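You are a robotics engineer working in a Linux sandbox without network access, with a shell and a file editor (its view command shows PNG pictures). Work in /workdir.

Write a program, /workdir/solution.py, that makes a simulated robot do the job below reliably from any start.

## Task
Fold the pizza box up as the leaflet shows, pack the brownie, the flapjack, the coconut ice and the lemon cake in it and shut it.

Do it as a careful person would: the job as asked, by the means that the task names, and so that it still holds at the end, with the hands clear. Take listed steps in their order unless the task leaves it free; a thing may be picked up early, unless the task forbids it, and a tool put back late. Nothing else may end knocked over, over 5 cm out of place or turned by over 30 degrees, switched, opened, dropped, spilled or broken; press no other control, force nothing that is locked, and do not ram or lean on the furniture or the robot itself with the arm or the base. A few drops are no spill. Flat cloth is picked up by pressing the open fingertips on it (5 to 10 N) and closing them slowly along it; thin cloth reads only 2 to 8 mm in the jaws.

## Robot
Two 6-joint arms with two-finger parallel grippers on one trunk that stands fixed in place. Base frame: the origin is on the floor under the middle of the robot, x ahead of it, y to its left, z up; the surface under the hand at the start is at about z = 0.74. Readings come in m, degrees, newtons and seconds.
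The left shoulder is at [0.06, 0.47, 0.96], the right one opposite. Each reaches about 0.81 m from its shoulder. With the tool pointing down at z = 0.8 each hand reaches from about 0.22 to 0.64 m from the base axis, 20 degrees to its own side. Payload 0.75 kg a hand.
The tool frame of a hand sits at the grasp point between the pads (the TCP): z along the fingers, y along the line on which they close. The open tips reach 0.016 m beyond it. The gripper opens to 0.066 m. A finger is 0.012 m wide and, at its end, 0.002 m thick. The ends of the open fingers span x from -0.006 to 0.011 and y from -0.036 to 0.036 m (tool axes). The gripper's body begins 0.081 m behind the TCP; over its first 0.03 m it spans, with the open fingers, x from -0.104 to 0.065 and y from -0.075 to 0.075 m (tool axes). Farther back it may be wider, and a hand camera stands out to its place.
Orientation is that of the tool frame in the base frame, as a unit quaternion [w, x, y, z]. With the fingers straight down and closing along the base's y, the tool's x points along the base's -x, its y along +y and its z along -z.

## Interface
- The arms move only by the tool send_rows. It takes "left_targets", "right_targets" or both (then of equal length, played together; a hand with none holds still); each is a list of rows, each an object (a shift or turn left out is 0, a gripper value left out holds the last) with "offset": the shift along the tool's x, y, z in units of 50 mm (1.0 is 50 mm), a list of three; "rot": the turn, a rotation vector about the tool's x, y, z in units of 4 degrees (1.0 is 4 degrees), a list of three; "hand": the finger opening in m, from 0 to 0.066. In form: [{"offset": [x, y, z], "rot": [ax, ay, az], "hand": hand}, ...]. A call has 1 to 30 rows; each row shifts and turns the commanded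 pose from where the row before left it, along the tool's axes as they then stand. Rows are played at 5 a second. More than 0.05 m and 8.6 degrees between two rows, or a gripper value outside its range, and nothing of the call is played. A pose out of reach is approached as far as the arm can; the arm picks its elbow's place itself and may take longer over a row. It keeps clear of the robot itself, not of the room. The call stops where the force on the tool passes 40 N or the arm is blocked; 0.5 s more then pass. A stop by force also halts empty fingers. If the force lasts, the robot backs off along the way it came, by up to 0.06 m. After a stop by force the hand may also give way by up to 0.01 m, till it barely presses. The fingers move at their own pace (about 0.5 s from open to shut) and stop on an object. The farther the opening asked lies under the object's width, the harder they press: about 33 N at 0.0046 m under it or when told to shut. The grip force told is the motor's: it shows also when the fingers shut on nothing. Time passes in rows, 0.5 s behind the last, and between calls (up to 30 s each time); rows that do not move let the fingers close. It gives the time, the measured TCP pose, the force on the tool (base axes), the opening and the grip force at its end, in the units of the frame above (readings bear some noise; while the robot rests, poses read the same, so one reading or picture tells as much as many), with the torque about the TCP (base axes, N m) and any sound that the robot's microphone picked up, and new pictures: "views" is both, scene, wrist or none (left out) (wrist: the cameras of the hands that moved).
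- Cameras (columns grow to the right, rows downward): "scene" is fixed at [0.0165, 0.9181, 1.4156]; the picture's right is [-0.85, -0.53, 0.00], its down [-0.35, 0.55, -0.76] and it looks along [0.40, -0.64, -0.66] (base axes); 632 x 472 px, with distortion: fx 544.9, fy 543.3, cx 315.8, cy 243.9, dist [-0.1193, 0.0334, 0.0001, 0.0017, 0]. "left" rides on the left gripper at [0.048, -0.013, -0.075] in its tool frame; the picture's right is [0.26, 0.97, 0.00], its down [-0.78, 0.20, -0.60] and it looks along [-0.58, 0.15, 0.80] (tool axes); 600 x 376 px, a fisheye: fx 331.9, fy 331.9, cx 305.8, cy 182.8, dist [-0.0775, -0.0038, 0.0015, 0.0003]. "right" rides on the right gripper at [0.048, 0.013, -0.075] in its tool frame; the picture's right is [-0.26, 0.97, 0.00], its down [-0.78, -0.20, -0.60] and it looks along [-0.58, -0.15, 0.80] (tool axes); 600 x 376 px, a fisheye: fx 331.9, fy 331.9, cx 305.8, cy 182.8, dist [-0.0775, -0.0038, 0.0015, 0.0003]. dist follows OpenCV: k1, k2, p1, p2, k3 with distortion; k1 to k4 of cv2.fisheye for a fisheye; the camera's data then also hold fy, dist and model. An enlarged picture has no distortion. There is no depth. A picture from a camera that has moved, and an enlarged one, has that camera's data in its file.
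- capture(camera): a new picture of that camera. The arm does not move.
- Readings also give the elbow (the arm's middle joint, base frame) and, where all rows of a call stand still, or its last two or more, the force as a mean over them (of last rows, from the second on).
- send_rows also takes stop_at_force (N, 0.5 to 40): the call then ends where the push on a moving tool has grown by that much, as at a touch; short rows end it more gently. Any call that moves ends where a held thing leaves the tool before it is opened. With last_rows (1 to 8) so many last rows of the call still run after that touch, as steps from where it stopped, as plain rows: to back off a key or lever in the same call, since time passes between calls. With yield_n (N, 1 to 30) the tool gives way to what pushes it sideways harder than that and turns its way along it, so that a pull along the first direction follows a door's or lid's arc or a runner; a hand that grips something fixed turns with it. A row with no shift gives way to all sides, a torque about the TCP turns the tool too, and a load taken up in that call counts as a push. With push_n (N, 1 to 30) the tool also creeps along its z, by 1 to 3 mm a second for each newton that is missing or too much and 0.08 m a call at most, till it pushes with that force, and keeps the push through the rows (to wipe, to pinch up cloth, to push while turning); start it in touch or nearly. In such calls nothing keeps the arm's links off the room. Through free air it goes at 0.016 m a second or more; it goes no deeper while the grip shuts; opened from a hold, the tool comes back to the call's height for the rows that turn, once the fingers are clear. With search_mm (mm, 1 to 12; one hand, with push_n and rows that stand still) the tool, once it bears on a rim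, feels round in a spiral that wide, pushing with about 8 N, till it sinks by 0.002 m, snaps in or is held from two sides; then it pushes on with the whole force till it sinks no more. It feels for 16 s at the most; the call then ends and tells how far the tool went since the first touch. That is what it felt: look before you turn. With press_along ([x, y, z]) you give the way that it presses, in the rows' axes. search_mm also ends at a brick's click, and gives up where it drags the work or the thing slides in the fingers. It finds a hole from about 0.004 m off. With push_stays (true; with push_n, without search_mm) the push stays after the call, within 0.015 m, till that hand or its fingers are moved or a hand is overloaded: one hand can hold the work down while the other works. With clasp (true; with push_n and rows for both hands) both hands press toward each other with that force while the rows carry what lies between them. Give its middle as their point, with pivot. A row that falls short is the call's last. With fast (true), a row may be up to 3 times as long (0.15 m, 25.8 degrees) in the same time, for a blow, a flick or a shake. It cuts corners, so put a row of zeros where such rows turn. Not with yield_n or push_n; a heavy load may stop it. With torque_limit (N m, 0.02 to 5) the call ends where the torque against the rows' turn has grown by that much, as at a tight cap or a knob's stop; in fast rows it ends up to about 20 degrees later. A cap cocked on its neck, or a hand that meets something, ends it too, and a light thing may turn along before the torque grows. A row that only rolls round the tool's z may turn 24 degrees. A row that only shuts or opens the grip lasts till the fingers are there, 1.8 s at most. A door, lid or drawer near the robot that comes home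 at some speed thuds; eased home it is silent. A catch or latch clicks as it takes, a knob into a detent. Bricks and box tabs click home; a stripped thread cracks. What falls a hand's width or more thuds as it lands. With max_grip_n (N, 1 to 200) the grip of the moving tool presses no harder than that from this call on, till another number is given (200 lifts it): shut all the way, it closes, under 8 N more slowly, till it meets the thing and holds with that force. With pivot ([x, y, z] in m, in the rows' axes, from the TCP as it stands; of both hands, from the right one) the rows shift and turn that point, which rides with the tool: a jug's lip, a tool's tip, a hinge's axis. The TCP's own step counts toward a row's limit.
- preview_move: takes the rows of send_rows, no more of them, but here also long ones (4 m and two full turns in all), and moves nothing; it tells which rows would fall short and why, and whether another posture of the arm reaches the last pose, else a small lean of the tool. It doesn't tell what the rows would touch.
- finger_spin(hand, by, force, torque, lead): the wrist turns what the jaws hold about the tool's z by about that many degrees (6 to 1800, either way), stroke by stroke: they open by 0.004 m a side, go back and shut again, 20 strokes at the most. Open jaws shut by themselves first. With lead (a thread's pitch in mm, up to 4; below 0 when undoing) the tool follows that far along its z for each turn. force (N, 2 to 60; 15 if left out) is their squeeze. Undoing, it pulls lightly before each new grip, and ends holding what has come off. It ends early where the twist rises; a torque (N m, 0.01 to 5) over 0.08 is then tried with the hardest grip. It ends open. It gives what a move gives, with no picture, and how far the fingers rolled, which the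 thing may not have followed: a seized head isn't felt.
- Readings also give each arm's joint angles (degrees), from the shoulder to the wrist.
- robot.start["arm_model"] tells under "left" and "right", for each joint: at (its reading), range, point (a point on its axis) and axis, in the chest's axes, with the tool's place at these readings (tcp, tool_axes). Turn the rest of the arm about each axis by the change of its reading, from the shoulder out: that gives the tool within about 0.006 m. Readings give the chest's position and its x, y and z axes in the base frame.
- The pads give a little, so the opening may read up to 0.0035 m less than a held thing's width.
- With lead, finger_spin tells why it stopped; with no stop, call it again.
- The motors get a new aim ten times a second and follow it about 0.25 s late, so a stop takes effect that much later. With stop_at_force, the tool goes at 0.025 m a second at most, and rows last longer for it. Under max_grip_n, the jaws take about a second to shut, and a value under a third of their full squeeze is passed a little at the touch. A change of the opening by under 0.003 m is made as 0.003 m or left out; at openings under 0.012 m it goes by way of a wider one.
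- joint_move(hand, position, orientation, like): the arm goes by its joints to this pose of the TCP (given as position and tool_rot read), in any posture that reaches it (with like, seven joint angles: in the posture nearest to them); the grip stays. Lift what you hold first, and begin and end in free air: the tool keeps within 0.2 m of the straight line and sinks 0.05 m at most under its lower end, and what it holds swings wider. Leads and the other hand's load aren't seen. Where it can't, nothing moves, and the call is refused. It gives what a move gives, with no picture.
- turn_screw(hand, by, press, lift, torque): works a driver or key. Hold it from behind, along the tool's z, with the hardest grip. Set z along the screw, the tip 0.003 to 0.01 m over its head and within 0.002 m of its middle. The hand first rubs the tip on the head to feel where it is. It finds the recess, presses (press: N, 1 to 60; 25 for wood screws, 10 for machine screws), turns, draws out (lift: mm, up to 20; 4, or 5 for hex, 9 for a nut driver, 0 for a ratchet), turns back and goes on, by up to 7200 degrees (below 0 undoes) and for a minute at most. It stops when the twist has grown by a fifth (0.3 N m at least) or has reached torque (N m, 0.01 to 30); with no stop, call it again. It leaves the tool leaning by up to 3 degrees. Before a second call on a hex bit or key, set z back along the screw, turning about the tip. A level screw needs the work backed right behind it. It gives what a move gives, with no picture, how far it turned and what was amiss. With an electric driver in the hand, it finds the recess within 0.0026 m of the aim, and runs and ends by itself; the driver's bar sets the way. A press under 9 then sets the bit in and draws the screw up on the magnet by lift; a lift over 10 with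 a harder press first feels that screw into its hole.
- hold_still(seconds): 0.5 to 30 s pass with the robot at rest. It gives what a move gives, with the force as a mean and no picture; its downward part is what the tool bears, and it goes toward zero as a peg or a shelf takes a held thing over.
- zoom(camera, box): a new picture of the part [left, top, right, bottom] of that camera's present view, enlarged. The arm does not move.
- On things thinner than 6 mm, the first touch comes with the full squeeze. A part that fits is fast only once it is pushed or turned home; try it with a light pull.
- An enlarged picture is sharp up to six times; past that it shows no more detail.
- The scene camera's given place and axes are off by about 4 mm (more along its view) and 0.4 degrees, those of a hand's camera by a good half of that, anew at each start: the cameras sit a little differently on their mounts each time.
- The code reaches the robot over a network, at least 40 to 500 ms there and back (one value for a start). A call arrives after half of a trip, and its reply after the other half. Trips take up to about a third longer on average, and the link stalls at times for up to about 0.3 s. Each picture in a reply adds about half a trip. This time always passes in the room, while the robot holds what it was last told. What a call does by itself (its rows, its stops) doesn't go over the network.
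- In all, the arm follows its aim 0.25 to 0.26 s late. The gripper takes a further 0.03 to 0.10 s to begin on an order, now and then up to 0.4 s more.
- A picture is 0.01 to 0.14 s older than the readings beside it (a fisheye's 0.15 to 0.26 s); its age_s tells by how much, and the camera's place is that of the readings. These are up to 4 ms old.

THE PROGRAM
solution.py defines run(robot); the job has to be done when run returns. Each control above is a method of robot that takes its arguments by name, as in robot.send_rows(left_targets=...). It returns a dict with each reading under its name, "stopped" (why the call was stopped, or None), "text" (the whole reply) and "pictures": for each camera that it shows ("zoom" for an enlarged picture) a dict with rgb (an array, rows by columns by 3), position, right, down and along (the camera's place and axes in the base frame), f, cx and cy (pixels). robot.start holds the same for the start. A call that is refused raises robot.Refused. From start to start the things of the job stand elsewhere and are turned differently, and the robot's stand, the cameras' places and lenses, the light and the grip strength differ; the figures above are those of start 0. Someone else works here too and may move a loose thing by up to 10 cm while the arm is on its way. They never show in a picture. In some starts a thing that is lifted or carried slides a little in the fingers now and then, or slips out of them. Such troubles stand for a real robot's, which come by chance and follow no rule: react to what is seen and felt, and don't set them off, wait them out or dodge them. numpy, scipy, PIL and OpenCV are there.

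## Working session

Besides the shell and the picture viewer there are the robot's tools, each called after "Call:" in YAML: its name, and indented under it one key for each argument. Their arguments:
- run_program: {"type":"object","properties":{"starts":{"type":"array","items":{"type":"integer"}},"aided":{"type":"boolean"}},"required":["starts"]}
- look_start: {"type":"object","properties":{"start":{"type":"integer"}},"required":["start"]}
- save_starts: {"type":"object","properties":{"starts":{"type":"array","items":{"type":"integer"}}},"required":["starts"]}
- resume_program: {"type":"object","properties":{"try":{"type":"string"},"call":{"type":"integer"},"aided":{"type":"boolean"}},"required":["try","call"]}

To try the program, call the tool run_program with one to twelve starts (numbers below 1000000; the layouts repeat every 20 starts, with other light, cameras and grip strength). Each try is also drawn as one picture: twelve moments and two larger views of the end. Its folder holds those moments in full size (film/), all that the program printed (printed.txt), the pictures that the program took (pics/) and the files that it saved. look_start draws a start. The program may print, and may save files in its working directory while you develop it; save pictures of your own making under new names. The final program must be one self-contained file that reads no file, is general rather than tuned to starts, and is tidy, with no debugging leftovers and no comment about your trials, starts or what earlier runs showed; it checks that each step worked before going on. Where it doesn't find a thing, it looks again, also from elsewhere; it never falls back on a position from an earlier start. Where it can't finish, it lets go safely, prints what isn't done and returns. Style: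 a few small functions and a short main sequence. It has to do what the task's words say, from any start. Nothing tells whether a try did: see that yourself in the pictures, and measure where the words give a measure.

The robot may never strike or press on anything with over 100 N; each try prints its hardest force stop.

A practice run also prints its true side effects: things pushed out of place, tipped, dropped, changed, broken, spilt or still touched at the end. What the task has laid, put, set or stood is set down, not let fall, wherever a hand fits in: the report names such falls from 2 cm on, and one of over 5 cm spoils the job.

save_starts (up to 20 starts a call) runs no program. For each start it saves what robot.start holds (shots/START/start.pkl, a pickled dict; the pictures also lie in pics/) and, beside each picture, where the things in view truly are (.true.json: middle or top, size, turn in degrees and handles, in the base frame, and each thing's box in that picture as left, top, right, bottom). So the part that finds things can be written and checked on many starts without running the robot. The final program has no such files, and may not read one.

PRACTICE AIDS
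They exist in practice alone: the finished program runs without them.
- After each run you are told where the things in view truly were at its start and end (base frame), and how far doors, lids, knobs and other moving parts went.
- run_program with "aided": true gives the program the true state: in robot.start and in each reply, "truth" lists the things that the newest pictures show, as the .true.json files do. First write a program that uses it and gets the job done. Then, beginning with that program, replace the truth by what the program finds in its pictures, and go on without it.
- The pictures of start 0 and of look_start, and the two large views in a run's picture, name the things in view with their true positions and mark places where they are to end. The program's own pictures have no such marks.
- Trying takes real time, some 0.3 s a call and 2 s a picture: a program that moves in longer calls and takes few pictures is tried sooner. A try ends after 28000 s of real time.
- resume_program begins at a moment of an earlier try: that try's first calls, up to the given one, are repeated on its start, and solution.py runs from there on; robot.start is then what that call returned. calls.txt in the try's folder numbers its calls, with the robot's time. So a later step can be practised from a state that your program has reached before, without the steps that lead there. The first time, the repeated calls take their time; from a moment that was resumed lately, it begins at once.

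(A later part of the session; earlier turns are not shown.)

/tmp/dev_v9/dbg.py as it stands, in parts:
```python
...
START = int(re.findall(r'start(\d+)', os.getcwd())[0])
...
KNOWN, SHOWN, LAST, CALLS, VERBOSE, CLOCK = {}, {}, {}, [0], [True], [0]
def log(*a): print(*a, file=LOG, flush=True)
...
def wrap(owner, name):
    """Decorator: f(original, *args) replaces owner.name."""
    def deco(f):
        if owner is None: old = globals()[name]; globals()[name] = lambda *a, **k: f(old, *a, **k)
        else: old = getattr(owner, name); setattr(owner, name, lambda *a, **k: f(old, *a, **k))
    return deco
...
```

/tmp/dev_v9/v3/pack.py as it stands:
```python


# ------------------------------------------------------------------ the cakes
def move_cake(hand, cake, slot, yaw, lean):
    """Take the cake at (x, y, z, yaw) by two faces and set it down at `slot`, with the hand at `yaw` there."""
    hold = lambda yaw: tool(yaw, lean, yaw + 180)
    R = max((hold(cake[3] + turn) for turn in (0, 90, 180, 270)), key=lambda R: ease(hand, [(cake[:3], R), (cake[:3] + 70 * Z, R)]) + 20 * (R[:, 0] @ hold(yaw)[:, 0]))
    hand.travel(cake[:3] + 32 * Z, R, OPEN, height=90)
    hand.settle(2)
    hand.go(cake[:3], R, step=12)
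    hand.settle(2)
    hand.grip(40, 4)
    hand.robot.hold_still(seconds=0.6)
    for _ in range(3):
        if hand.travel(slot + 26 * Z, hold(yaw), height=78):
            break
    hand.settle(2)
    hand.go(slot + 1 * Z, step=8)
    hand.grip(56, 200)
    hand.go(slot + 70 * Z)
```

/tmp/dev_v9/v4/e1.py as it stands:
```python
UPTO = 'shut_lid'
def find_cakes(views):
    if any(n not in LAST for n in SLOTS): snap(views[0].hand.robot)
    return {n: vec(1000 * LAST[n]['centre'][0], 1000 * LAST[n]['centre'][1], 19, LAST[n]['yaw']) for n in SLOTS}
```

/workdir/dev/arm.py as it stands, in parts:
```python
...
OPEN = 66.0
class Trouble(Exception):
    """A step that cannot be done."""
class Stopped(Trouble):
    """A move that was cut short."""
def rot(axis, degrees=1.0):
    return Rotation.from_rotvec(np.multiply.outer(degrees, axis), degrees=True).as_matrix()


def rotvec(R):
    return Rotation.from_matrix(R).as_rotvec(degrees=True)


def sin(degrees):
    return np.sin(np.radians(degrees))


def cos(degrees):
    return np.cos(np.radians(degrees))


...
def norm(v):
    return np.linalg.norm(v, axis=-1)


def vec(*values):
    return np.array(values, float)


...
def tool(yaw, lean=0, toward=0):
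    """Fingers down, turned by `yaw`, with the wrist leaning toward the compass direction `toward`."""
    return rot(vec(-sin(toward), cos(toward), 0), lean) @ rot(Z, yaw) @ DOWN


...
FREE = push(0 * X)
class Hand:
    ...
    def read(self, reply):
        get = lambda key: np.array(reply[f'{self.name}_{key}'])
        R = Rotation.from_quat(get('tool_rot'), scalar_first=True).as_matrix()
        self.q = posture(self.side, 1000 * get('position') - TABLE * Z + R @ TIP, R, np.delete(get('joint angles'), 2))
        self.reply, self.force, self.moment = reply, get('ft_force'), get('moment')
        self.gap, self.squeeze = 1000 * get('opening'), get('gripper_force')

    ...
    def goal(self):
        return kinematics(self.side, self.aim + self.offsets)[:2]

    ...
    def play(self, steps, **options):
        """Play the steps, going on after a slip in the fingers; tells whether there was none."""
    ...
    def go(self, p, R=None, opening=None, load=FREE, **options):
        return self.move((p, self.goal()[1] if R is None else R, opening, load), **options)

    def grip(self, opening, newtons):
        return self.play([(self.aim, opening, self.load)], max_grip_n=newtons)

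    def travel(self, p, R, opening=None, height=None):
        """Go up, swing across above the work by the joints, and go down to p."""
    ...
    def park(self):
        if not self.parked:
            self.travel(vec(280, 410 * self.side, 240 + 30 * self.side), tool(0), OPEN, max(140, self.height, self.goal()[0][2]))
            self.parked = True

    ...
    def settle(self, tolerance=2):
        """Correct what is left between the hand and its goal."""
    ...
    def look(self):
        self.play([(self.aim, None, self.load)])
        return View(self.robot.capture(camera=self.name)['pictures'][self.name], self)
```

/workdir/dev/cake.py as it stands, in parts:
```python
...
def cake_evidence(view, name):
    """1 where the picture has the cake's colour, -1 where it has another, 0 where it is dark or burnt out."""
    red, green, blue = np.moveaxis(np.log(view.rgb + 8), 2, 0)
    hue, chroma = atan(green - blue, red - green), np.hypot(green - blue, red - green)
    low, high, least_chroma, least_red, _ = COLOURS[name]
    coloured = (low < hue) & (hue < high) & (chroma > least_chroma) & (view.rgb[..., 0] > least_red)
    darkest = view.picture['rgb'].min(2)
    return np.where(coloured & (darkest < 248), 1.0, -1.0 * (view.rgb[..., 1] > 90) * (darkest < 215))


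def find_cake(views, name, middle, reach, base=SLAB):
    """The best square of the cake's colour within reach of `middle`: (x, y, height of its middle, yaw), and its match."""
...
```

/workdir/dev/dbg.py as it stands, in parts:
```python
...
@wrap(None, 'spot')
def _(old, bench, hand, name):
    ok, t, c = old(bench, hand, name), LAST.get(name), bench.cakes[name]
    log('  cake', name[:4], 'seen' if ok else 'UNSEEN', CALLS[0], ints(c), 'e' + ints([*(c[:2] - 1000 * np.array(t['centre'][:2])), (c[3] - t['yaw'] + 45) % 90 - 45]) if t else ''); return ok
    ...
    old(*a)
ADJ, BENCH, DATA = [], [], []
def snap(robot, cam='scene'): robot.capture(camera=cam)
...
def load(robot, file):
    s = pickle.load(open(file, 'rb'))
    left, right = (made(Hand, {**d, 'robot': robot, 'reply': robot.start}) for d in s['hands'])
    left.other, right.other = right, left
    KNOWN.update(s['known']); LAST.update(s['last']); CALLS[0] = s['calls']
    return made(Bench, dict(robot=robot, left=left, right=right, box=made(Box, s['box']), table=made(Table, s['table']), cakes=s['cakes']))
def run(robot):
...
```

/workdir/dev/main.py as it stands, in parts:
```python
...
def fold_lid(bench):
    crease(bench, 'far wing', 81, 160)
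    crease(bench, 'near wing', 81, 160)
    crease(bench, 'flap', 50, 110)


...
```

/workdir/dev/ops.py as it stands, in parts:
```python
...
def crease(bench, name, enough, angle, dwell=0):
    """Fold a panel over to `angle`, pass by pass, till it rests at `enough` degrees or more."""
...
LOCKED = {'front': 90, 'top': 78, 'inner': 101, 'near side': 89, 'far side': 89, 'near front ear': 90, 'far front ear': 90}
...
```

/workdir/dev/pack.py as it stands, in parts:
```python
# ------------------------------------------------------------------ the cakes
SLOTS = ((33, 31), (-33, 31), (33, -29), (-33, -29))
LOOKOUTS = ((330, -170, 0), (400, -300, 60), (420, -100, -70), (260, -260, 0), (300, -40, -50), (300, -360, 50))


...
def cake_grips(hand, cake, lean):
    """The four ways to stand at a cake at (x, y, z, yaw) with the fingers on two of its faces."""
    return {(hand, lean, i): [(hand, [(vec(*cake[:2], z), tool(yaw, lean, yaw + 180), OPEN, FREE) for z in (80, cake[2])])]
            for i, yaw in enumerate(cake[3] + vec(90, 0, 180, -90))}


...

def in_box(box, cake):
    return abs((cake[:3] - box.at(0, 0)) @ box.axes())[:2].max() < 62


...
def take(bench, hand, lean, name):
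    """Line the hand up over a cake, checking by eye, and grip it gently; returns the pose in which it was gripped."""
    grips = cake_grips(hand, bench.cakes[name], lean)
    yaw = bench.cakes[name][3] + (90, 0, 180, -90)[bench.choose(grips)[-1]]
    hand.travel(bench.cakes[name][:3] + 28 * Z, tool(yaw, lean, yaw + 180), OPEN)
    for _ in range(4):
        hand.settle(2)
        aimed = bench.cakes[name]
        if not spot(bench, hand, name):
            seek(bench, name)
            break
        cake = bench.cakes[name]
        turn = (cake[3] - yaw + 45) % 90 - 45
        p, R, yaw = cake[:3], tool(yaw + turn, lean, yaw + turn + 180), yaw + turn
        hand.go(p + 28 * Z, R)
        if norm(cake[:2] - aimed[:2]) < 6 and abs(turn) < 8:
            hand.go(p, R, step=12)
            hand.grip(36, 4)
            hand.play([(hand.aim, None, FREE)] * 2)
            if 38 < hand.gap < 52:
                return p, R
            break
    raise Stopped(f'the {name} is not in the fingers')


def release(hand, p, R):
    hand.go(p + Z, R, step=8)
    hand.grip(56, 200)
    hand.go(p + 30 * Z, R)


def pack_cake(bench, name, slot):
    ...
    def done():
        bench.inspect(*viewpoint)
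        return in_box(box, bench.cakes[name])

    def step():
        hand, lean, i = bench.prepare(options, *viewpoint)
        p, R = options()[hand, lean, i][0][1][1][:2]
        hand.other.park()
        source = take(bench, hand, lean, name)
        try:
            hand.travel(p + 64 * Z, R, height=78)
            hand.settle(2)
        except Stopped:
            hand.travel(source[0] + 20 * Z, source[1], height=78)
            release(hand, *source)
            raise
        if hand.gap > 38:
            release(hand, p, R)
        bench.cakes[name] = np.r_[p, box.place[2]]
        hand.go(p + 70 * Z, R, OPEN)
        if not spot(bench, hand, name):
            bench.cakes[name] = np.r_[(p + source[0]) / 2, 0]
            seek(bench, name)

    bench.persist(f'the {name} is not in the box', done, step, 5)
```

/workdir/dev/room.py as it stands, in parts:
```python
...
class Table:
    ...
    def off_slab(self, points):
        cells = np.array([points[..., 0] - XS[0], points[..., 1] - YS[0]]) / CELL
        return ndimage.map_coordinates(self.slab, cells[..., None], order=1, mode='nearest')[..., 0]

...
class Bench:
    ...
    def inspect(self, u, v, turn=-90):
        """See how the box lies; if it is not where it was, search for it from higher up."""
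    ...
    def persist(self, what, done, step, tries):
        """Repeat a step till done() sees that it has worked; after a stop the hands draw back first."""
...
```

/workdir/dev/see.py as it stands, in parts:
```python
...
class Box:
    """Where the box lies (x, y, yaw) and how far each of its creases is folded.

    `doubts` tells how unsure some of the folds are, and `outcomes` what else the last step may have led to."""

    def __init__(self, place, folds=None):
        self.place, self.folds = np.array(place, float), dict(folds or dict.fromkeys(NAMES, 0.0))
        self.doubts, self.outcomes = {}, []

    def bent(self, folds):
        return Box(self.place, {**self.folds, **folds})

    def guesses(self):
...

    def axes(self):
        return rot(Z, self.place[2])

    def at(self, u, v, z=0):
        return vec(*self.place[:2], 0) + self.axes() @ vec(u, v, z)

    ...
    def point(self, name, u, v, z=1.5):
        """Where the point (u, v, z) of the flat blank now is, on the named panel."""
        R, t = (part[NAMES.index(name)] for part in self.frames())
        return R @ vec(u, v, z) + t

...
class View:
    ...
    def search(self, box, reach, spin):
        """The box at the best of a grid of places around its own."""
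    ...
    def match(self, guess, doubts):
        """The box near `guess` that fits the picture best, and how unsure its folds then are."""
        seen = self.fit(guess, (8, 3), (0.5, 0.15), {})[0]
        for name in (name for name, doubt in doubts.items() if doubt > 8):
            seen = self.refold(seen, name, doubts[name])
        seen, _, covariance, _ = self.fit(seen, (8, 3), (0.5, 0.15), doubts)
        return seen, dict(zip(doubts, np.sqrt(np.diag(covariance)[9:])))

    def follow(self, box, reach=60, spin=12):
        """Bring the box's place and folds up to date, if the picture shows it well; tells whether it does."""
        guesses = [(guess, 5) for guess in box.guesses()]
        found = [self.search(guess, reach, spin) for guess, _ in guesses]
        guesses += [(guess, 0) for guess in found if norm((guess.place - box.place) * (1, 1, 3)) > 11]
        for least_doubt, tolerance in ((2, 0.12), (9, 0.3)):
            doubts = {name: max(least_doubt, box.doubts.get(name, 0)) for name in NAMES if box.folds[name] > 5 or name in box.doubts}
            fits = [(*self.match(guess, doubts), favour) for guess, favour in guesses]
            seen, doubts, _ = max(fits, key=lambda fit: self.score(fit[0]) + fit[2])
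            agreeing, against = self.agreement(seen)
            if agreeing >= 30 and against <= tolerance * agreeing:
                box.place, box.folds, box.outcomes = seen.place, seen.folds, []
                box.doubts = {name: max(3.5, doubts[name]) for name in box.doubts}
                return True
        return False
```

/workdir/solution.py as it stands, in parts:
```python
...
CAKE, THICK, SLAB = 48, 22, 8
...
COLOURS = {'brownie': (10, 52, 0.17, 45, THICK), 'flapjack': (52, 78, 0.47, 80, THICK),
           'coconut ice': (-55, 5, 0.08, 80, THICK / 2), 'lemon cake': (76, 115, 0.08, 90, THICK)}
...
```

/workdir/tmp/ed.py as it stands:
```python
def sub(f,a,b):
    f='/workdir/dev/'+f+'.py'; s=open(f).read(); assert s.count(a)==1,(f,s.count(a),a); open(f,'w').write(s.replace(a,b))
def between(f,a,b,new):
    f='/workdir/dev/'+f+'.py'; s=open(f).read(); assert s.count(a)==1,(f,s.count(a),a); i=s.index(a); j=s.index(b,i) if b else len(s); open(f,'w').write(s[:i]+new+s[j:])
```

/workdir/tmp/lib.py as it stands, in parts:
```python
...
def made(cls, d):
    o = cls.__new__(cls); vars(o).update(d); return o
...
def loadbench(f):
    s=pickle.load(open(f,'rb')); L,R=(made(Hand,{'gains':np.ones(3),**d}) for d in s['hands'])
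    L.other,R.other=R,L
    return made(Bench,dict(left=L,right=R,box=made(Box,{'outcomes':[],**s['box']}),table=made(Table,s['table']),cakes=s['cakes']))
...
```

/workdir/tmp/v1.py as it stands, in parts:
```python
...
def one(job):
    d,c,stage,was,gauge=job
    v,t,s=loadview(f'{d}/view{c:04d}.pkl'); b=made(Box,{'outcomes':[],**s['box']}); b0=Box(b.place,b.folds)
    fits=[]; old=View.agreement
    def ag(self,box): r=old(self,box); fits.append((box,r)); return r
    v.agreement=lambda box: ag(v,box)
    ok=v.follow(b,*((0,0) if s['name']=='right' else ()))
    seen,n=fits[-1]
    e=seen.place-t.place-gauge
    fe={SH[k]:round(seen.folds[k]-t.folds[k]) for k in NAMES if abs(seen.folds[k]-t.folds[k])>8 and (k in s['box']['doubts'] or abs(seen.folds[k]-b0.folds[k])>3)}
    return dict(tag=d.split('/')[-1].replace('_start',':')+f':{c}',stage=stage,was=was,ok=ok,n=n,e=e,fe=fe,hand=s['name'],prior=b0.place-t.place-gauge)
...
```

```bash
cd /workdir; cat > tmp/j1.py <<'EOF'
# box jumps while hands are high / gap loss while carrying
import re,glob,sys
for f in sorted(g for p in sys.argv[1:] for g in glob.glob(f'/workdir/runs/{p}/log.txt')):
    place=None; z={'l':200,'r':200}; stage=''
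    for l in open(f):
        if l.startswith('--'): stage=l.strip()
        m=re.match(r'([lr])#(\d+) @(-?\d+),(-?\d+),(-?\d+)',l); b=re.search(r'\[(-?\d+),(-?\d+),(-?\d+)[ \]]',l)
        low=min(z.values())
        if m: z[m[1]]=int(m[5])
        low=min(low,*z.values())
        if b and (m or l.startswith(('  seen','  UNSEEN'))):
            p=[int(x) for x in b.groups()]
            if place and max(abs(a-c) for a,c in zip(p,place))>18 and ('carry' not in prev3): print(f[14:26],stage,'low',low,place,p,l[:60].strip())
            place=p
        hist=[*globals().get('hist',[])[-7:],l]; prev3=''.join(hist)
EOF
python3 tmp/j1.py '066_*' '067_*' '068_*' '069_*' '070_*' | head -60
```

```text
066_start10/ -- far side low 2 [327, 100, 25] [307, 88, 25] l#147 @423,142,3 e-10,-7,-1 F11,6,27 M-7,65 a-15,25 g46.1/13
066_start10/ -- far side low 2 [300, 87, 25] [281, 77, 25] l#195 @394,129,3 e-8,-5,-1 F8,3,25 M-7,58 a-14,17 g47.3/17 [
066_start10/ -- far side low 2 [270, 76, 23] [250, 66, 22] l#237 @389,65,3 e-13,-8,-1 F11,3,25 M-2,63 a-12,17 g52.4/8 [
066_start14/ --- lock_front low 35 [346, 186, 24] [345, 212, 22] l#595 @414,108,35 e2,16,-12 F2,-3,0 M5,-5 a30,2 g26.7/1 T=-1
066_start16/ --- lock_front low 41 [345, 141, 31] [340, 163, 33] l#723 @416,95,41 e0,0,0 F-1,2,-1 M-7,1 a2,1 g57.0/0 ff=81 F=
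066_start17/ -- far side low 3 [327, 110, 37] [307, 91, 37] l#157 @418,174,5 e-16,-17,0 F7,3,25 M-30,66 a-33,23 g45.4/22
066_start17/ --- lock_front low 48 [369, 202, 15] [389, 225, 14] l#782 @430,102,48 e9,20,-14 F4,-5,3 M10,3 a35,-8 g56.9/0 F=3
066_start19/ --- lock_front low 35 [359, 168, 31] [346, 193, 32] l#578 @436,112,35 e3,13,-10 F4,-4,1 M6,8 a25,-1 g45.7/15 F=5
066_start19/ --- lock_front low 35 [344, 209, 32] [335, 231, 32] l#608 @425,139,35 e2,13,-10 F4,-4,0 M-6,4 a24,3 g45.4/14 F=4
066_start19/ --- lock_front low 48 [357, 178, 32] [343, 201, 34] l#649 @437,116,48 e2,19,-19 F5,-4,-1 M3,7 a37,4 g56.9/0 F=45
066_start2/l --- lock_front low 35 [340, 191, 33] [331, 210, 33] l#584 @425,119,35 e-1,12,-9 F1,-2,0 M2,-9 a21,1 g44.9/12 I=1
066_start5/l --- lock_front low 35 [349, 175, 32] [338, 200, 32] l#710 @423,116,35 e2,14,-7 F1,-2,3 M10,1 a26,-1 g47.2/13 F=5
066_start5/l --- lock_front low 19 [336, 217, 31] [318, 242, 32] l#736 @434,110,19 e4,4,-4 F-2,1,2 M3,0 a4,-5 g65.6/0 [318,24
066_start5/l --- lock_front low 48 [352, 188, 32] [332, 216, 35] l#760 @436,120,48 e2,19,-19 F5,-4,-1 M-2,5 a34,1 g57.0/0 F=8
066_start8/l --- lock_front low 35 [358, 187, 24] [350, 207, 24] l#568 @427,108,35 e3,13,-11 F2,-2,0 M-2,-9 a21,3 g45.4/13 I=
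066_start8/l --- lock_front low 48 [369, 199, 15] [358, 233, 18] l#600 @427,124,48 e5,20,-16 F3,-3,-2 M-2,7 a30,2 g57.0/0 F=4
066_start8/l --- lock_front low 19 [368, 184, 22] [369, 204, 22] r#636 @350,79,66 e2,10,22 F-2,-6,13 M-4,0 a20,-20 g0.0/23 I=
067_start10/ --- shut_lid low 150 [338, 79, 0] [340, 20, 2] l#1370 @334,113,150 e20,3,38 F-3,14,29 M-89,28 a-36,-35 g64.
067_start10/ --- shut_lid low 150 [341, 19, 2] [316, 30, 8] l#1375 @290,160,240 e2,0,0 F2,-2,1 M-3,-4 a-3,-2 g66.1/0 B=4
067_start16/ --- lock_front low 47 [328, 180, 32] [306, 212, 32] l#734 @401,121,47 e-5,1,-11 F4,-6,0 M6,-2 a-1,13 g42.3/0 ff=
067_start2/l --- lock_front low 33 [329, 217, 33] [317, 236, 33] l#655 @414,158,57 e1,-1,-2 F-3,2,0 M-4,-2 a-3,-1 g41.3/0 I=1
069_start101 --- pack low 30 [382, 153, -11] [296, 93, -23] l#889 @381,54,30 e-1,0,0 F0,-1,-2 M-9,5 a2,1 g1.8/33 [296,93
```

```bash
cd /workdir/tmp; cp -r ../dev /tmp/dev_v10; cat > e.py <<'EOF'
from ed import *
sub('cake',"""    coloured = (low < hue) & (hue < high) & (chroma > least_chroma) & (view.rgb[..., 0] > least_red)
    darkest = view.picture['rgb'].min(2)
""","""    darkest, burnt = view.picture['rgb'].min(2), view.picture['rgb'][..., 1] > 251
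    coloured = (low < hue) & (hue < high) & (chroma > least_chroma * (1 - 0.6 * burnt)) & (view.rgb[..., 0] > least_red)
""")
sub('see',"""    `doubts` tells how unsure some of the folds are, and `outcomes` what else the last step may have led to.\"\"\"
""","""    `doubts` tells how unsure some of the folds are, `outcomes` what else the last step may have led to,
    and `finished` holds the folds that are to change no more.\"\"\"
""")
sub('see',"self.doubts, self.outcomes = {}, []","self.doubts, self.outcomes, self.finished = {}, [], {}")
sub('see',"""    def axes(self):
        return rot(Z, self.place[2])
""","""    def finish(self, folds):
        self.finished.update(folds)
        self.folds.update(folds)

    def axes(self):
        return rot(Z, self.place[2])
""")
sub('see',"box.place, box.folds, box.outcomes = seen.place, seen.folds, []","box.place, box.folds, box.outcomes = seen.place, {**seen.folds, **box.finished}, []")
sub('ops',"""done, step, 5)
    box.folds.update(LOCKED)
""","""done, step, 5)
    box.finish({**LOCKED, 'near back ear': 97, 'far back ear': 97})
""")
sub('main',"""    crease(bench, 'far wing', 81, 160)
    crease(bench, 'near wing', 81, 160)
""","""    for wing in ('far wing', 'near wing'):
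        crease(bench, wing, 81, 160)
        bench.box.finish({wing: 87})
""")
sub('lid',"""        bench.inspect(*viewpoint)
        return box.folds['back'] + box.folds['lid'] > 177
""","""        for least in (165, 176):    # the second look is from lower down, where a lid that is just ajar shows
            bench.inspect(*viewpoint)
            if box.folds['back'] + box.folds['lid'] < least:
                return False
        return True
""")
sub('pack',"SLOTS = ((33, 31), (-33, 31), (33, -29), (-33, -29))\n","SLOTS = ((33, 31), (-33, 31), (33, -29), (-33, -29))\nQUARTERS = vec(90, 0, 180, -90)\n")
sub('pack',"enumerate(cake[3] + vec(90, 0, 180, -90))","enumerate(cake[3] + QUARTERS)")
between('pack','def in_box','def release','''def spread(points, middle, yaw):
    """Half the side of the square round `middle`, turned by `yaw`, that goes through each point."""
    return abs((points - middle) @ rot(Z, yaw))[..., :2].max(-1)


def in_box(box, cake):
    return spread(cake[:3], box.at(0, 0), box.place[2]) < 62


def finger_room(bench, name, yaw):
    """How far the open fingers at a cake are from the box's walls and from the other cakes."""
    tips = bench.cakes[name][:3] + np.outer((-35, 35), vec(-sin(yaw), cos(yaw), 0))
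    return np.min([abs(spread(tips, bench.box.at(0, 0), bench.box.place[2]) - 88) - 15,
                   *(spread(tips, cake[:3], cake[3]) - CAKE / 2 for other, cake in bench.cakes.items() if other != name)])


def spot(bench, hand, name, middle, reach=150):
    """Look for a cake round `middle` and note its place; tells whether it is seen."""
    view = hand.look()
    cake, _ = find_cake([view], name, middle, reach, middle[2] - THICK / 2)
    base = 3 if in_box(bench.box, cake) else SLAB * (bench.table.off_slab(cake) < 0)
    cake, match = find_cake([view], name, cake, 15, base)
    if match > 0.25:
        bench.cakes[name] = cake
    return match > 0.25


def seek(bench, name, middle):
    """Search the slab, the box and the table round `middle` for a cake that is not where it was."""
    bench.left.park()
    for x, y, yaw in ((*(middle[:2] - (30, 60)), 60), (bench.box.place[0] - 30, -60, 90), *LOOKOUTS):
        with suppress(Stopped):
            bench.right.travel(vec(x, y, 170), tool(yaw), OPEN)
            if spot(bench, bench.right, name, middle):
                return
    raise Trouble(f'the {name} is not to be seen')


def take(bench, hand, lean, name):
    """Line the hand up over a cake, checking by eye, and grip it gently; returns the pose in which it was gripped."""
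    cake = bench.cakes[name]
    rooms = bench.rooms(cake_grips(hand, cake, lean), bench.box.place[None])[:, 0]
    yaw = cake[3] + QUARTERS[np.minimum(rooms, [finger_room(bench, name, yaw) for yaw in cake[3] + QUARTERS]).argmax()]
    hand.travel(cake[:3] + 28 * Z, tool(yaw, lean, yaw + 180), OPEN)
    for _ in range(4):
        hand.settle(2)
        aimed = cake
        if not spot(bench, hand, name, aimed):
            seek(bench, name, aimed)
            break
        cake = bench.cakes[name]
        shift, turn = norm(cake[:2] - aimed[:2]), (cake[3] - yaw + 45) % 90 - 45
        if shift > 25:
            break
        p, R, yaw = cake[:3], tool(yaw + turn, lean, yaw + turn + 180), yaw + turn
        hand.go(p + 28 * Z, R)
        if shift < 6 and abs(turn) < 8:
            hand.go(p, R, step=12)
            hand.grip(36, 4)
            hand.play([(hand.aim, None, FREE)] * 2)
            if 38 < hand.gap < 52:
                return p, R
            break
    raise Stopped(f'the {name} is not in the fingers')


''')
sub('pack',"""        return in_box(box, bench.cakes[name])
""","""        cake = bench.cakes[name]
        return in_box(box, cake) and spread(cake[:3], box.at(*slot), box.place[2]) < 20 + 10 * bench.stops
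""")
between('pack',"        if hand.gap > 38:\n            release","    bench.persist(f'the {name} is not in the box'","""        if hand.gap < 38:
            seek(bench, name, (p + source[0]) / 2)
            return
        release(hand, p, R)
        bench.cakes[name] = np.r_[p, box.place[2]]
        hand.go(p + 85 * Z + 38 * R[:, 0], R, OPEN)
        spot(bench, hand, name, p, 40)

""")
sub('pack',"done, step, 5)","done, step, 6)")
sub('dbg',"""def _(old, bench, hand, name):
    ok, t, c = old(bench, hand, name)""","""def _(old, bench, hand, name, *a):
    ok, t, c = old(bench, hand, name, *a)""")
sub('dbg',"box=made(Box, s['box'])","box=made(Box, {'finished': {}, **s['box']})")
sub('dbg',"ADJ, BENCH, DATA = [], [], []","""@wrap(None, 'take')
def _(old, bench, hand, lean, name):
    r = old(bench, hand, lean, name); SHOWN['takes'] = SHOWN.get('takes', 0) + 1
    if (START, SHOWN['takes']) in DROPS: SHOWN['drop'] = DROPS[START, SHOWN['takes']]
    return r
@wrap(Hand, 'travel')
def _(old, self, p, R, *a, **k):
    if 'drop' not in SHOWN: return old(self, p, R, *a, **k)
    t, (p0, R0) = SHOWN.pop('drop'), self.goal()
    old(self, vec(*(p0 + t * (p - p0))[:2], p[2]), rot(rotvec(R @ R0.T), t) @ R0, *a, **k)
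    log('  TROUBLE injected drop', t); self.grip(60, 200); self.grip(36, 4)
    old(self, p, R, *a, **k)
ADJ, BENCH, DATA = [], [], []""")
EOF
python3 e.py; cat ../dev/e1.py; cat ed.py; sed -n '/^def release/,$p' ../dev/pack.py; sed -i "s/{'outcomes':\[\],/{'outcomes':[],'finished':{},/" lib.py v1.py v2.py
```

```text
UPTO = 'shut_lid'; FAIL_TUCK = ()
def sub(f,a,b):
    f='/workdir/dev/'+f+'.py'; s=open(f).read(); assert s.count(a)==1,(f,s.count(a),a); open(f,'w').write(s.replace(a,b))
def between(f,a,b,new):
    f='/workdir/dev/'+f+'.py'; s=open(f).read(); assert s.count(a)==1,(f,s.count(a),a); i=s.index(a); j=s.index(b,i) if b else len(s); open(f,'w').write(s[:i]+new+s[j:])
def release(hand, p, R):
    hand.go(p + Z, R, step=8)
    hand.grip(56, 200)
    hand.go(p + 30 * Z, R)


def pack_cake(bench, name, slot):
    box, viewpoint = bench.box, (0, 60)
    options = lambda: transfers(bench, bench.cakes[name], slot)

    def done():
        bench.inspect(*viewpoint)
        cake = bench.cakes[name]
        return in_box(box, cake) and spread(cake[:3], box.at(*slot), box.place[2]) < 20 + 10 * bench.stops

    def step():
        hand, lean, i = bench.prepare(options, *viewpoint)
        p, R = options()[hand, lean, i][0][1][1][:2]
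        hand.other.park()
        source = take(bench, hand, lean, name)
        try:
            hand.travel(p + 64 * Z, R, height=78)
            hand.settle(2)
        except Stopped:
            hand.travel(source[0] + 20 * Z, source[1], height=78)
            release(hand, *source)
            raise
        if hand.gap < 38:
            seek(bench, name, (p + source[0]) / 2)
            return
        release(hand, p, R)
        bench.cakes[name] = np.r_[p, box.place[2]]
        hand.go(p + 85 * Z + 38 * R[:, 0], R, OPEN)
        spot(bench, hand, name, p, 40)

    bench.persist(f'the {name} is not in the box', done, step, 6)
```

```bash
cd /workdir; echo "UPTO = 'shut_lid'; FAIL_TUCK = (154,); DROPS = {(140, 1): 0.3, (141, 2): 0.85, (146, 1): 0.65, (148, 3): 0.95, (151, 2): 0.1}" > dev/e1.py; ./mk.sh dbg e1
cd tmp; python3 - <<'EOF'
exec(open('/workdir/tmp/lib.py').read())
b=loadbench('/workdir/runs/070_start130/ck_raise_lid.pkl')
for n in COLOURS: print(n,[round(finger_room(b,n,y)) for y in b.cakes[n][3]+QUARTERS], in_box(b.box,b.cakes[n]))
EOF
```

```text
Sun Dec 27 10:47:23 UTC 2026
brownie [40, 27, 27, 40] False
flapjack [48, 28, 28, 48] False
coconut ice [40, 30, 30, 40] False
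lemon cake [47, 31, 31, 47] False
```

Call:
run_program:
  starts: [144,149,145,159,140,141,146,148,151,154,147,156]
  aided: true

```text
start 144: the program ran to its end; ended at 1935 s after 1021 calls; force stops 0; side effects: none; picture: runs/071_start144/film.png
truly, at the start (base frame, m): pizza box middle [0.412, 0.158, 0.741], turned -8.0 degrees; brownie middle [0.534, -0.253, 0.759], turned -173.0 degrees; pizza box inside top [0.412, 0.159, 0.743], turned -8.0 degrees; flapjack middle [0.619, -0.242, 0.759], turned -172.0 degrees; coconut ice middle [0.522, -0.154, 0.759], turned -170.0 degrees; lemon cake middle [0.607, -0.143, 0.759], turned -173.0 degrees; pizza box left front ear middle [0.284, 0.057, 0.741], turned to -0.0 degrees (shut 90.0, open 0.0); pizza box front wall middle [0.395, 0.042, 0.741], turned to -0.0 degrees (shut 90.0, open 0.0); pizza box wall top middle [0.391, 0.013, 0.741], turned to -0.0 degrees (shut 90.0, open 0.0); pizza box left side middle [0.301, 0.174, 0.741], turned to 0.0 degrees (shut 90.0, open 0.0); pizza box inner wall middle [0.387, -0.015, 0.741], turned to 0.0 degrees (shut 90.0, open 0.0); pizza box right front ear middle [0.506, 0.025, 0.741], turned to -0.0 degrees (shut 90.0, open 0.0); pizza box right side middle [0.523, 0.142, 0.741], turned to 0.0 degrees (shut 90.0, open 0.0); pizza box left back ear middle [0.318, 0.289, 0.741], turned to 0.0 degrees (shut 90.0, open 0.0); pizza box back wall middle [0.429, 0.274, 0.741], turned to -0.0 degrees (shut 90.0, open 0.0); pizza box right back ear middle [0.54, 0.257, 0.741], turned to 0.0 degrees (shut 90.0, open 0.0)
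truly, at the end (base frame, m): pizza box middle [0.355, 0.037, 0.741], turned -6.0 degrees; pizza box inside top [0.355, 0.038, 0.743], turned -6.0 degrees; pizza box back wall middle [0.364, 0.129, 0.767], turned to 87.6 degrees (shut 90.0, open 0.0); pizza box wall top middle [0.346, -0.051, 0.793], turned to 76.2 degrees (shut 90.0, open 0.0); pizza box front wall middle [0.346, -0.055, 0.767], turned to 89.6 degrees (shut 90.0, open 0.0); pizza box inner wall middle [0.346, -0.048, 0.769], turned to 102.8 degrees (shut 90.0, open 0.0); square cake slab middle [0.571, -0.198, 0.744], turned -173.0 degrees; pizza box left lid wing middle [0.273, 0.049, 0.771], turned to 89.3 degrees (shut 90.0, open 0.0); pizza box lid middle [0.355, 0.044, 0.791], turned to 93.3 degrees (shut 90.0, open 0.0)
truly, parts that move: pizza box left front ear turns from 90 (shut) to 0 (open) degrees: -0 at the start, -4.5 to 141.7 on the way, 89.6 at the end; pizza box front wall turns from 90 (shut) to 0 (open) degrees: -0 at the start, -1.3 to 93.3 on the way, 89.6 at the end; pizza box wall top turns from 90 (shut) to 0 (open) degrees: -0 at the start, -0.2 to 80.7 on the way, 76.2 at the end; pizza box left side turns from 90 (shut) to 0 (open) degrees: 0 at the start, 0 to 134.6 on the way, 89.9 at the end; pizza box inner wall turns from 90 (shut) to 0 (open) degrees: 0 at the start, -0.5 to 148.2 on the way, 102.8 at the end; pizza box right front ear turns from 90 (shut) to 0 (open) degrees: -0 at the start, -9.1 to 141.8 on the way, 89.6 at the end; pizza box right side turns from 90 (shut) to 0 (open) degrees: 0 at the start, 0 to 137 on the way, 89.4 at the end; pizza box left back ear turns from 90 (shut) to 0 (open) degrees: 0 at the start, -1.2 to 162.9 on the way, 89.7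 at the end

start 149: the program ran to its end; ended at 1731 s after 992 calls; force stops 2, the hardest at 40 N; side effects: none; picture: runs/071_start149/film.png
truly, at the start (base frame, m): pizza box middle [0.35, 0.13, 0.741], turned -1.0 degrees; brownie middle [0.331, -0.233, 0.759], turned 129.0 degrees; pizza box inside top [0.35, 0.132, 0.743], turned -1.0 degrees; flapjack middle [0.385, -0.299, 0.759], turned 130.0 degrees; coconut ice middle [0.408, -0.169, 0.759], turned 133.0 degrees; lemon cake middle [0.463, -0.236, 0.759], turned 130.0 degrees; square cake slab middle [0.397, -0.234, 0.744], turned 129.0 degrees; pizza box front wall middle [0.347, 0.013, 0.741], turned to -0.0 degrees (shut 90.0, open 0.0); pizza box left side middle [0.238, 0.133, 0.741], turned to 0.0 degrees (shut 90.0, open 0.0); pizza box wall top middle [0.346, -0.016, 0.741], turned to -0.0 degrees (shut 90.0, open 0.0); pizza box right side middle [0.462, 0.127, 0.741], turned to 0.0 degrees (shut 90.0, open 0.0); pizza box left front ear middle [0.235, 0.015, 0.741], turned to -0.0 degrees (shut 90.0, open 0.0); pizza box inner wall middle [0.346, -0.045, 0.741], turned to 0.0 degrees (shut 90.0, open 0.0); pizza box back wall middle [0.352, 0.247, 0.741], turned to -0.0 degrees (shut 90.0, open 0.0); pizza box right front ear middle [0.459, 0.01, 0.741], turned to -0.0 degrees (shut 90.0, open 0.0); pizza box left back ear middle [0.24, 0.249, 0.741], turned to 0.0 degrees (shut 90.0, open 0.0)
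truly, at the end (base frame, m): pizza box middle [0.306, 0.06, 0.741], turned -9.0 degrees; pizza box inside top [0.306, 0.062, 0.743], turned -9.0 degrees; square cake slab middle [0.397, -0.234, 0.744], turned 129.0 degrees; feeding bottle middle [0.44, -0.68, 0.793], turned -90.0 degrees; pizza box back wall middle [0.32, 0.152, 0.767], turned to 87.6 degrees (shut 90.0, open 0.0); pizza box lid middle [0.307, 0.067, 0.791], turned to 93.5 degrees (shut 90.0, open 0.0); pizza box wall top middle [0.293, -0.027, 0.793], turned to 74.5 degrees (shut 90.0, open 0.0); pizza box left side middle [0.22, 0.073, 0.767], turned to 89.4 degrees (shut 90.0, open 0.0); pizza box front wall middle [0.292, -0.03, 0.767], turned to 89.8 degrees (shut 90.0, open 0.0); feeding bottle middle [0.44, -0.77, 0.793], turned -110.0 degrees; pizza box inner wall middle [0.293, -0.024, 0.769], turned to 105.4 degrees (shut 90.0, open 0.0); pizza box lid flap middle [0.294, -0.019, 0.768], turned to 85.2 degrees (shut 90.0, open 0.0)
truly, parts that move: pizza box front wall turns from 90 (shut) to 0 (open) degrees: -0 at the start, -1.8 to 93.9 on the way, 89.8 at the end; pizza box left side turns from 90 (shut) to 0 (open) degrees: 0 at the start, 0 to 137 on the way, 89.4 at the end; pizza box wall top turns from 90 (shut) to 0 (open) degrees: -0 at the start, -1.1 to 80 on the way, 74.5 at the end; pizza box right side turns from 90 (shut) to 0 (open) degrees: 0 at the start, 0 to 138.6 on the way, 89.4 at the end; pizza box left front ear turns from 90 (shut) to 0 (open) degrees: -0 at the start, -5 to 142 on the way, 89.6 at the end; pizza box inner wall turns from 90 (shut) to 0 (open) degrees: 0 at the start, -0.3 to 155.4 on the way, 105.4 at the end; pizza box back wall turns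 from 90 (shut) to 0 (open) degrees: -0 at the start, -0.8 to 90.7 on the way, 87.6 at the end; pizza box right front ear turns from 90 (shut) to 0 (open) degrees: -0 at the start, -8.4 to 141.3 on the way, 89.6 at the end

start 145: the program ran to its end; ended at 2110 s after 1064 calls; force stops 1, the hardest at 40 N; side effects: none; picture: runs/071_start145/film.png
truly, at the start (base frame, m): pizza box middle [0.361, 0.29, 0.741], turned -7.0 degrees; brownie middle [0.432, -0.156, 0.759], turned -169.0 degrees; pizza box inside top [0.362, 0.291, 0.743], turned -7.0 degrees; flapjack middle [0.516, -0.14, 0.759], turned -168.0 degrees; coconut ice middle [0.412, -0.058, 0.759], turned -165.0 degrees; lemon cake middle [0.497, -0.041, 0.759], turned -169.0 degrees; square cake slab middle [0.464, -0.099, 0.744], turned -169.0 degrees; pizza box wall top middle [0.344, 0.145, 0.741], turned to -0.0 degrees (shut 90.0, open 0.0); pizza box front wall middle [0.348, 0.173, 0.741], turned to -0.0 degrees (shut 90.0, open 0.0); pizza box inner wall middle [0.341, 0.116, 0.741], turned to 0.0 degrees (shut 90.0, open 0.0); pizza box left front ear middle [0.236, 0.186, 0.741], turned to -0.0 degrees (shut 90.0, open 0.0); pizza box right front ear middle [0.459, 0.16, 0.741], turned to -0.0 degrees (shut 90.0, open 0.0); pizza box left side middle [0.25, 0.303, 0.741], turned to 0.0 degrees (shut 90.0, open 0.0); pizza box right side middle [0.473, 0.276, 0.741], turned to 0.0 degrees (shut 90.0, open 0.0); pizza box back wall middle [0.375, 0.406, 0.741], turned to -0.0 degrees (shut 90.0, open 0.0); pizza box left back ear middle [0.264, 0.419, 0.741], turned to 0.0 degrees (shut 90.0, open 0.0)
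truly, at the end (base frame, m): pizza box middle [0.326, 0.066, 0.741], turned 15.0 degrees; pizza box inside top [0.326, 0.068, 0.743], turned 15.0 degrees; feeding bottle middle [0.49, -0.58, 0.793], turned -90.0 degrees; pizza box back wall middle [0.302, 0.156, 0.767], turned to 87.7 degrees (shut 90.0, open 0.0); feeding bottle middle [0.49, -0.67, 0.793], turned -110.0 degrees; pizza box lid middle [0.324, 0.073, 0.789], turned to 94.5 degrees (shut 90.0, open 0.0); square cake slab middle [0.464, -0.099, 0.744], turned -169.0 degrees; pizza box wall top middle [0.349, -0.019, 0.793], turned to 75.3 degrees (shut 90.0, open 0.0); pizza box right lid wing middle [0.405, 0.092, 0.769], turned to 88.0 degrees (shut 90.0, open 0.0); pizza box right side middle [0.41, 0.089, 0.767], turned to 89.7 degrees (shut 90.0, open 0.0); pizza box front wall middle [0.35, -0.022, 0.767], turned to 89.8 degrees (shut 90.0, open 0.0); feeding bottle middle [0.49, -0.76, 0.793], turned -70.0 degrees; pizza box inner wall middle [0.348, -0.016, 0.769], turned to 104.9 degrees (shut 90.0, open 0.0); leaflet middle [0.681, 0.377, 0.873], turned -96.0 degrees
truly, parts that move: pizza box wall top turns from 90 (shut) to 0 (open) degrees: -0 at the start, -0.3 to 80.2 on the way, 75.3 at the end; pizza box front wall turns from 90 (shut) to 0 (open) degrees: -0 at the start, -0.3 to 93.4 on the way, 89.8 at the end; pizza box inner wall turns from 90 (shut) to 0 (open) degrees: 0 at the start, -0.4 to 154.7 on the way, 104.9 at the end; pizza box left front ear turns from 90 (shut) to 0 (open) degrees: -0 at the start, -3.6 to 140.9 on the way, 89.6 at the end; pizza box right front ear turns from 90 (shut) to 0 (open) degrees: -0 at the start, -10.5 to 139.6 on the way, 89.6 at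 the end; pizza box left side turns from 90 (shut) to 0 (open) degrees: 0 at the start, 0 to 136.7 on the way, 89.7 at the end; pizza box right side turns from 90 (shut) to 0 (open) degrees: 0 at the start, 0 to 139.6 on the way, 89.7 at the end; pizza box back wall turns from 90 (shut) to 0 (open) degrees: -0 at the start, -0.3 to 90.7 on the way, 87.7 at the end

start 159: the program ran to its end; ended at 1535 s after 1044 calls; force stops 0; side effects: none; picture: runs/071_start159/film.png
truly, at the start (base frame, m): pizza box middle [0.308, 0.185, 0.741], turned 0.0 degrees; brownie middle [0.427, -0.08, 0.759], turned 60.0 degrees; pizza box inside top [0.308, 0.186, 0.743], turned 0.0 degrees; flapjack middle [0.385, -0.155, 0.759], turned 62.0 degrees; coconut ice middle [0.514, -0.129, 0.759], turned 64.0 degrees; lemon cake middle [0.472, -0.204, 0.759], turned 61.0 degrees; square cake slab middle [0.449, -0.142, 0.744], turned 61.0 degrees; pizza box inner wall middle [0.308, 0.01, 0.741], turned to 0.0 degrees (shut 90.0, open 0.0); pizza box front wall middle [0.308, 0.068, 0.741], turned to -0.0 degrees (shut 90.0, open 0.0); pizza box wall top middle [0.308, 0.039, 0.741], turned to -0.0 degrees (shut 90.0, open 0.0); pizza box left front ear middle [0.196, 0.067, 0.741], turned to -0.0 degrees (shut 90.0, open 0.0); pizza box right front ear middle [0.42, 0.067, 0.741], turned to -0.0 degrees (shut 90.0, open 0.0); pizza box left side middle [0.196, 0.185, 0.741], turned to 0.0 degrees (shut 90.0, open 0.0); pizza box right side middle [0.42, 0.185, 0.741], turned to 0.0 degrees (shut 90.0, open 0.0); pizza box back wall middle [0.308, 0.302, 0.741], turned to -0.0 degrees (shut 90.0, open 0.0); pizza box left back ear middle [0.196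, 0.302, 0.741], turned to 0.0 degrees (shut 90.0, open 0.0)
truly, at the end (base frame, m): pizza box middle [0.291, 0.058, 0.741], turned -8.0 degrees; pizza box inside top [0.292, 0.059, 0.743], turned -8.0 degrees; feeding bottle middle [0.44, -0.68, 0.793], turned -90.0 degrees; pizza box back wall middle [0.304, 0.15, 0.767], turned to 87.7 degrees (shut 90.0, open 0.0); square cake slab middle [0.449, -0.142, 0.744], turned 61.0 degrees; pizza box wall top middle [0.28, -0.03, 0.793], turned to 75.9 degrees (shut 90.0, open 0.0); pizza box lid middle [0.292, 0.065, 0.79], turned to 94.2 degrees (shut 90.0, open 0.0); pizza box front wall middle [0.279, -0.033, 0.767], turned to 89.7 degrees (shut 90.0, open 0.0); pizza box inner wall middle [0.28, -0.027, 0.769], turned to 104.3 degrees (shut 90.0, open 0.0); pizza box left lid wing middle [0.21, 0.073, 0.769], turned to 88.0 degrees (shut 90.0, open 0.0); feeding bottle middle [0.44, -0.77, 0.793], turned -110.0 degrees; pizza box left side middle [0.206, 0.069, 0.767], turned to 89.6 degrees (shut 90.0, open 0.0)
truly, parts that move: pizza box inner wall turns from 90 (shut) to 0 (open) degrees: 0 at the start, -0.2 to 150.2 on the way, 104.3 at the end; pizza box front wall turns from 90 (shut) to 0 (open) degrees: -0 at the start, -1.3 to 90.6 on the way, 89.7 at the end; pizza box wall top turns from 90 (shut) to 0 (open) degrees: -0 at the start, -0.2 to 81 on the way, 75.9 at the end; pizza box left front ear turns from 90 (shut) to 0 (open) degrees: -0 at the start, -12.3 to 142.4 on the way, 89.6 at the end; pizza box right front ear turns from 90 (shut) to 0 (open) degrees: -0 at the start, -1.8 to 139.9 on the way, 89.6 at the end; pizza box left side turns from 90 (shut) to 0 (open) degrees: 0 at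 the start, 0 to 140.5 on the way, 89.6 at the end; pizza box right side turns from 90 (shut) to 0 (open) degrees: 0 at the start, 0 to 135.3 on the way, 89.6 at the end; pizza box back wall turns from 90 (shut) to 0 (open) degrees: -0 at the start, -1 to 90.7 on the way, 87.7 at the end

start 140: the program ran to its end; ended at 1785 s after 1011 calls; force stops 0; side effects: none; picture: runs/071_start140/film.png
truly, at the start (base frame, m): pizza box middle [0.404, 0.283, 0.741], turned -12.0 degrees; brownie middle [0.478, -0.174, 0.759], turned -91.0 degrees; pizza box inside top [0.404, 0.285, 0.743], turned -12.0 degrees; flapjack middle [0.479, -0.088, 0.759], turned -89.0 degrees; coconut ice middle [0.378, -0.174, 0.759], turned -87.0 degrees; lemon cake middle [0.379, -0.088, 0.759], turned -90.0 degrees; pizza box front wall middle [0.38, 0.169, 0.741], turned to -0.0 degrees (shut 90.0, open 0.0); pizza box wall top middle [0.374, 0.14, 0.741], turned to -0.0 degrees (shut 90.0, open 0.0); pizza box inner wall middle [0.368, 0.112, 0.741], turned to 0.0 degrees (shut 90.0, open 0.0); square cake slab middle [0.428, -0.131, 0.744], turned -90.0 degrees; pizza box left front ear middle [0.27, 0.191, 0.741], turned to -0.0 degrees (shut 90.0, open 0.0); pizza box right front ear middle [0.49, 0.146, 0.741], turned to -0.0 degrees (shut 90.0, open 0.0); pizza box left side middle [0.294, 0.306, 0.741], turned to 0.0 degrees (shut 90.0, open 0.0); pizza box right side middle [0.514, 0.261, 0.741], turned to 0.0 degrees (shut 90.0, open 0.0); pizza box back wall middle [0.428, 0.398, 0.741], turned to -0.0 degrees (shut 90.0, open 0.0); pizza box left back ear middle [0.318, 0.42, 0.741], turned to 0.0 degrees (shut 90.0, open 0.0)
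truly, at the end (base frame, m): pizza box middle [0.327, 0.067, 0.741], turned 0.0 degrees; pizza box inside top [0.327, 0.068, 0.743], turned 0.0 degrees; feeding bottle middle [0.49, -0.63, 0.793], turned -90.0 degrees; pizza box back wall middle [0.328, 0.159, 0.767], turned to 87.7 degrees (shut 90.0, open 0.0); square cake slab middle [0.428, -0.131, 0.744], turned -90.0 degrees; pizza box lid middle [0.327, 0.074, 0.79], turned to 93.7 degrees (shut 90.0, open 0.0); feeding bottle middle [0.49, -0.72, 0.793], turned -110.0 degrees; pizza box left lid wing middle [0.245, 0.071, 0.77], turned to 87.9 degrees (shut 90.0, open 0.0); pizza box wall top middle [0.327, -0.022, 0.793], turned to 75.0 degrees (shut 90.0, open 0.0); pizza box left side middle [0.241, 0.067, 0.767], turned to 89.5 degrees (shut 90.0, open 0.0); pizza box front wall middle [0.327, -0.025, 0.767], turned to 89.7 degrees (shut 90.0, open 0.0); pizza box inner wall middle [0.327, -0.018, 0.769], turned to 104.9 degrees (shut 90.0, open 0.0); pizza box right lid wing middle [0.41, 0.07, 0.77], turned to 87.9 degrees (shut 90.0, open 0.0); pizza box right side middle [0.414, 0.066, 0.767], turned to 89.5 degrees (shut 90.0, open 0.0)
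truly, parts that move: pizza box front wall turns from 90 (shut) to 0 (open) degrees: -0 at the start, -1.7 to 90.5 on the way, 89.7 at the end; pizza box wall top turns from 90 (shut) to 0 (open) degrees: -0 at the start, -0.3 to 80.2 on the way, 75 at the end; pizza box inner wall turns from 90 (shut) to 0 (open) degrees: 0 at the start, -0.2 to 154.7 on the way, 104.9 at the end; pizza box left front ear turns from 90 (shut) to 0 (open) degrees: -0 at the start, -3.7 to 142.3 on the way, 89.6 at the end; pizza box right front ear turns from 90 (shut) to 0 (open) degrees: -0 at the start, -9.3 to 140.3 on the way, 89.6 at the end; pizza box left side turns from 90 (shut) to 0 (open) degrees: 0 at the start, 0 to 134.8 on the way, 89.5 at the end; pizza box right side turns from 90 (shut) to 0 (open) degrees: 0 at the start, 0 to 139.1 on the way, 89.5 at the end; pizza box back wall turns from 90 (shut) to 0 (open) degrees: -0 at the start, -1.1 to 90.7 on the way, 87.7 at the end

start 141: the program ran to its end; ended at 1954 s after 1090 calls; force stops 0; side effects: pz brownie was dropped, not set down; brownie was let fall 6 cm into its place; picture: runs/071_start141/film.png
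truly, at the start (base frame, m): pizza box middle [0.352, 0.281, 0.741], turned -17.0 degrees; brownie middle [0.522, -0.01, 0.759], turned 0.0 degrees; pizza box inside top [0.353, 0.283, 0.743], turned -17.0 degrees; flapjack middle [0.436, -0.011, 0.759], turned 2.0 degrees; coconut ice middle [0.523, -0.11, 0.759], turned 4.0 degrees; lemon cake middle [0.437, -0.111, 0.759], turned 1.0 degrees; pizza box right back ear middle [0.493, 0.361, 0.741], turned to 0.0 degrees (shut 90.0, open 0.0); pizza box back wall middle [0.386, 0.393, 0.741], turned to -0.0 degrees (shut 90.0, open 0.0); pizza box right side middle [0.46, 0.249, 0.741], turned to 0.0 degrees (shut 90.0, open 0.0); pizza box right lid wing middle [0.517, 0.475, 0.741], turned to 0.0 degrees (shut 90.0, open 0.0); pizza box lid middle [0.418, 0.501, 0.741], turned to 0.0 degrees (shut 90.0, open 0.0); leaflet middle [0.671, 0.273, 0.873], turned -89.0 degrees; pizza box left back ear middle [0.278, 0.425, 0.741], turned to 0.0 degrees (shut 90.0, open 0.0); pizza box left side middle [0.245, 0.313, 0.741], turned to 0.0 degrees (shut 90.0, open 0.0); pizza box left lid wing middle [0.321, 0.533, 0.741], turned to 0.0 degrees (shut 90.0, open 0.0); pizza box right front ear middle [0.426, 0.136, 0.741], turned to -0.0 degrees (shut 90.0, open 0.0)
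truly, at the end (base frame, m): pizza box middle [0.306, 0.082, 0.741], turned -23.0 degrees; brownie middle [0.291, 0.115, 0.767], turned 66.0 degrees; pizza box inside top [0.307, 0.083, 0.743], turned -23.0 degrees; flapjack middle [0.35, 0.097, 0.754], turned 67.0 degrees; coconut ice middle [0.526, -0.12, 0.759], turned 10.0 degrees; lemon cake middle [0.44, -0.129, 0.759], turned 6.0 degrees; pizza box lid flap middle [0.408, 0.321, 0.91], turned to 51.0 degrees (shut 90.0, open 0.0); pizza box left lid wing middle [0.304, 0.285, 0.848], turned to 89.3 degrees (shut 90.0, open 0.0); pizza box lid middle [0.383, 0.262, 0.831], turned to 2.8 degrees (shut 90.0, open 0.0); feeding bottle middle [0.44, -0.58, 0.793], turned -90.0 degrees; pizza box right lid wing middle [0.456, 0.22, 0.848], turned to 86.7 degrees (shut 90.0, open 0.0); pizza box left back ear middle [0.286, 0.183, 0.768], turned to 96.3 degrees (shut 90.0, open 0.0); feeding bottle middle [0.44, -0.67, 0.793], turned -110.0 degrees; pizza box back wall middle [0.35, 0.185, 0.758], turned to 38.9 degrees (shut 90.0, open 0.0); pizza box left side middle [0.226, 0.116, 0.767], turned to 88.7 degrees (shut 90.0, open 0.0); pizza box right back ear middle [0.394, 0.138, 0.768], turned to 94.8 degrees (shut 90.0, open 0.0)
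truly, parts that move: pizza box right back ear turns from 90 (shut) to 0 (open) degrees: 0 at the start, -3.4 to 163.6 on the way, 94.8 at the end; pizza box back wall turns from 90 (shut) to 0 (open) degrees: -0 at the start, -1 to 39.3 on the way, 38.9 at the end; pizza box right side turns from 90 (shut) to 0 (open) degrees: 0 at the start, 0 to 136.2 on the way, 88.7 at the end; pizza box right lid wing turns from 90 (shut) to 0 (open) degrees: 0 at the start, 0 to 159.9 on the way, 86.7 at the end; pizza box lid turns from 90 (shut) to 0 (open) degrees: 0 at the start, -0.1 to 15.4 on the way, 2.8 at the end; pizza box left back ear turns from 90 (shut) to 0 (open) degrees: 0 at the start, -5 to 163.1 on the way, 96.3 at the end; pizza box left side turns from 90 (shut) to 0 (open) degrees: 0 at the start, 0 to 137 on the way, 88.7 at the end; pizza box left lid wing turns from 90 (shut) to 0 (open) degrees: 0 at the start, 0 to 157.2 on the way, 89.3 at the end

start 146: the program ran to its end; ended at 1649 s after 958 calls; force stops 1, the hardest at 40 N; side effects: pz flapjack broken; picture: runs/071_start146/film.png
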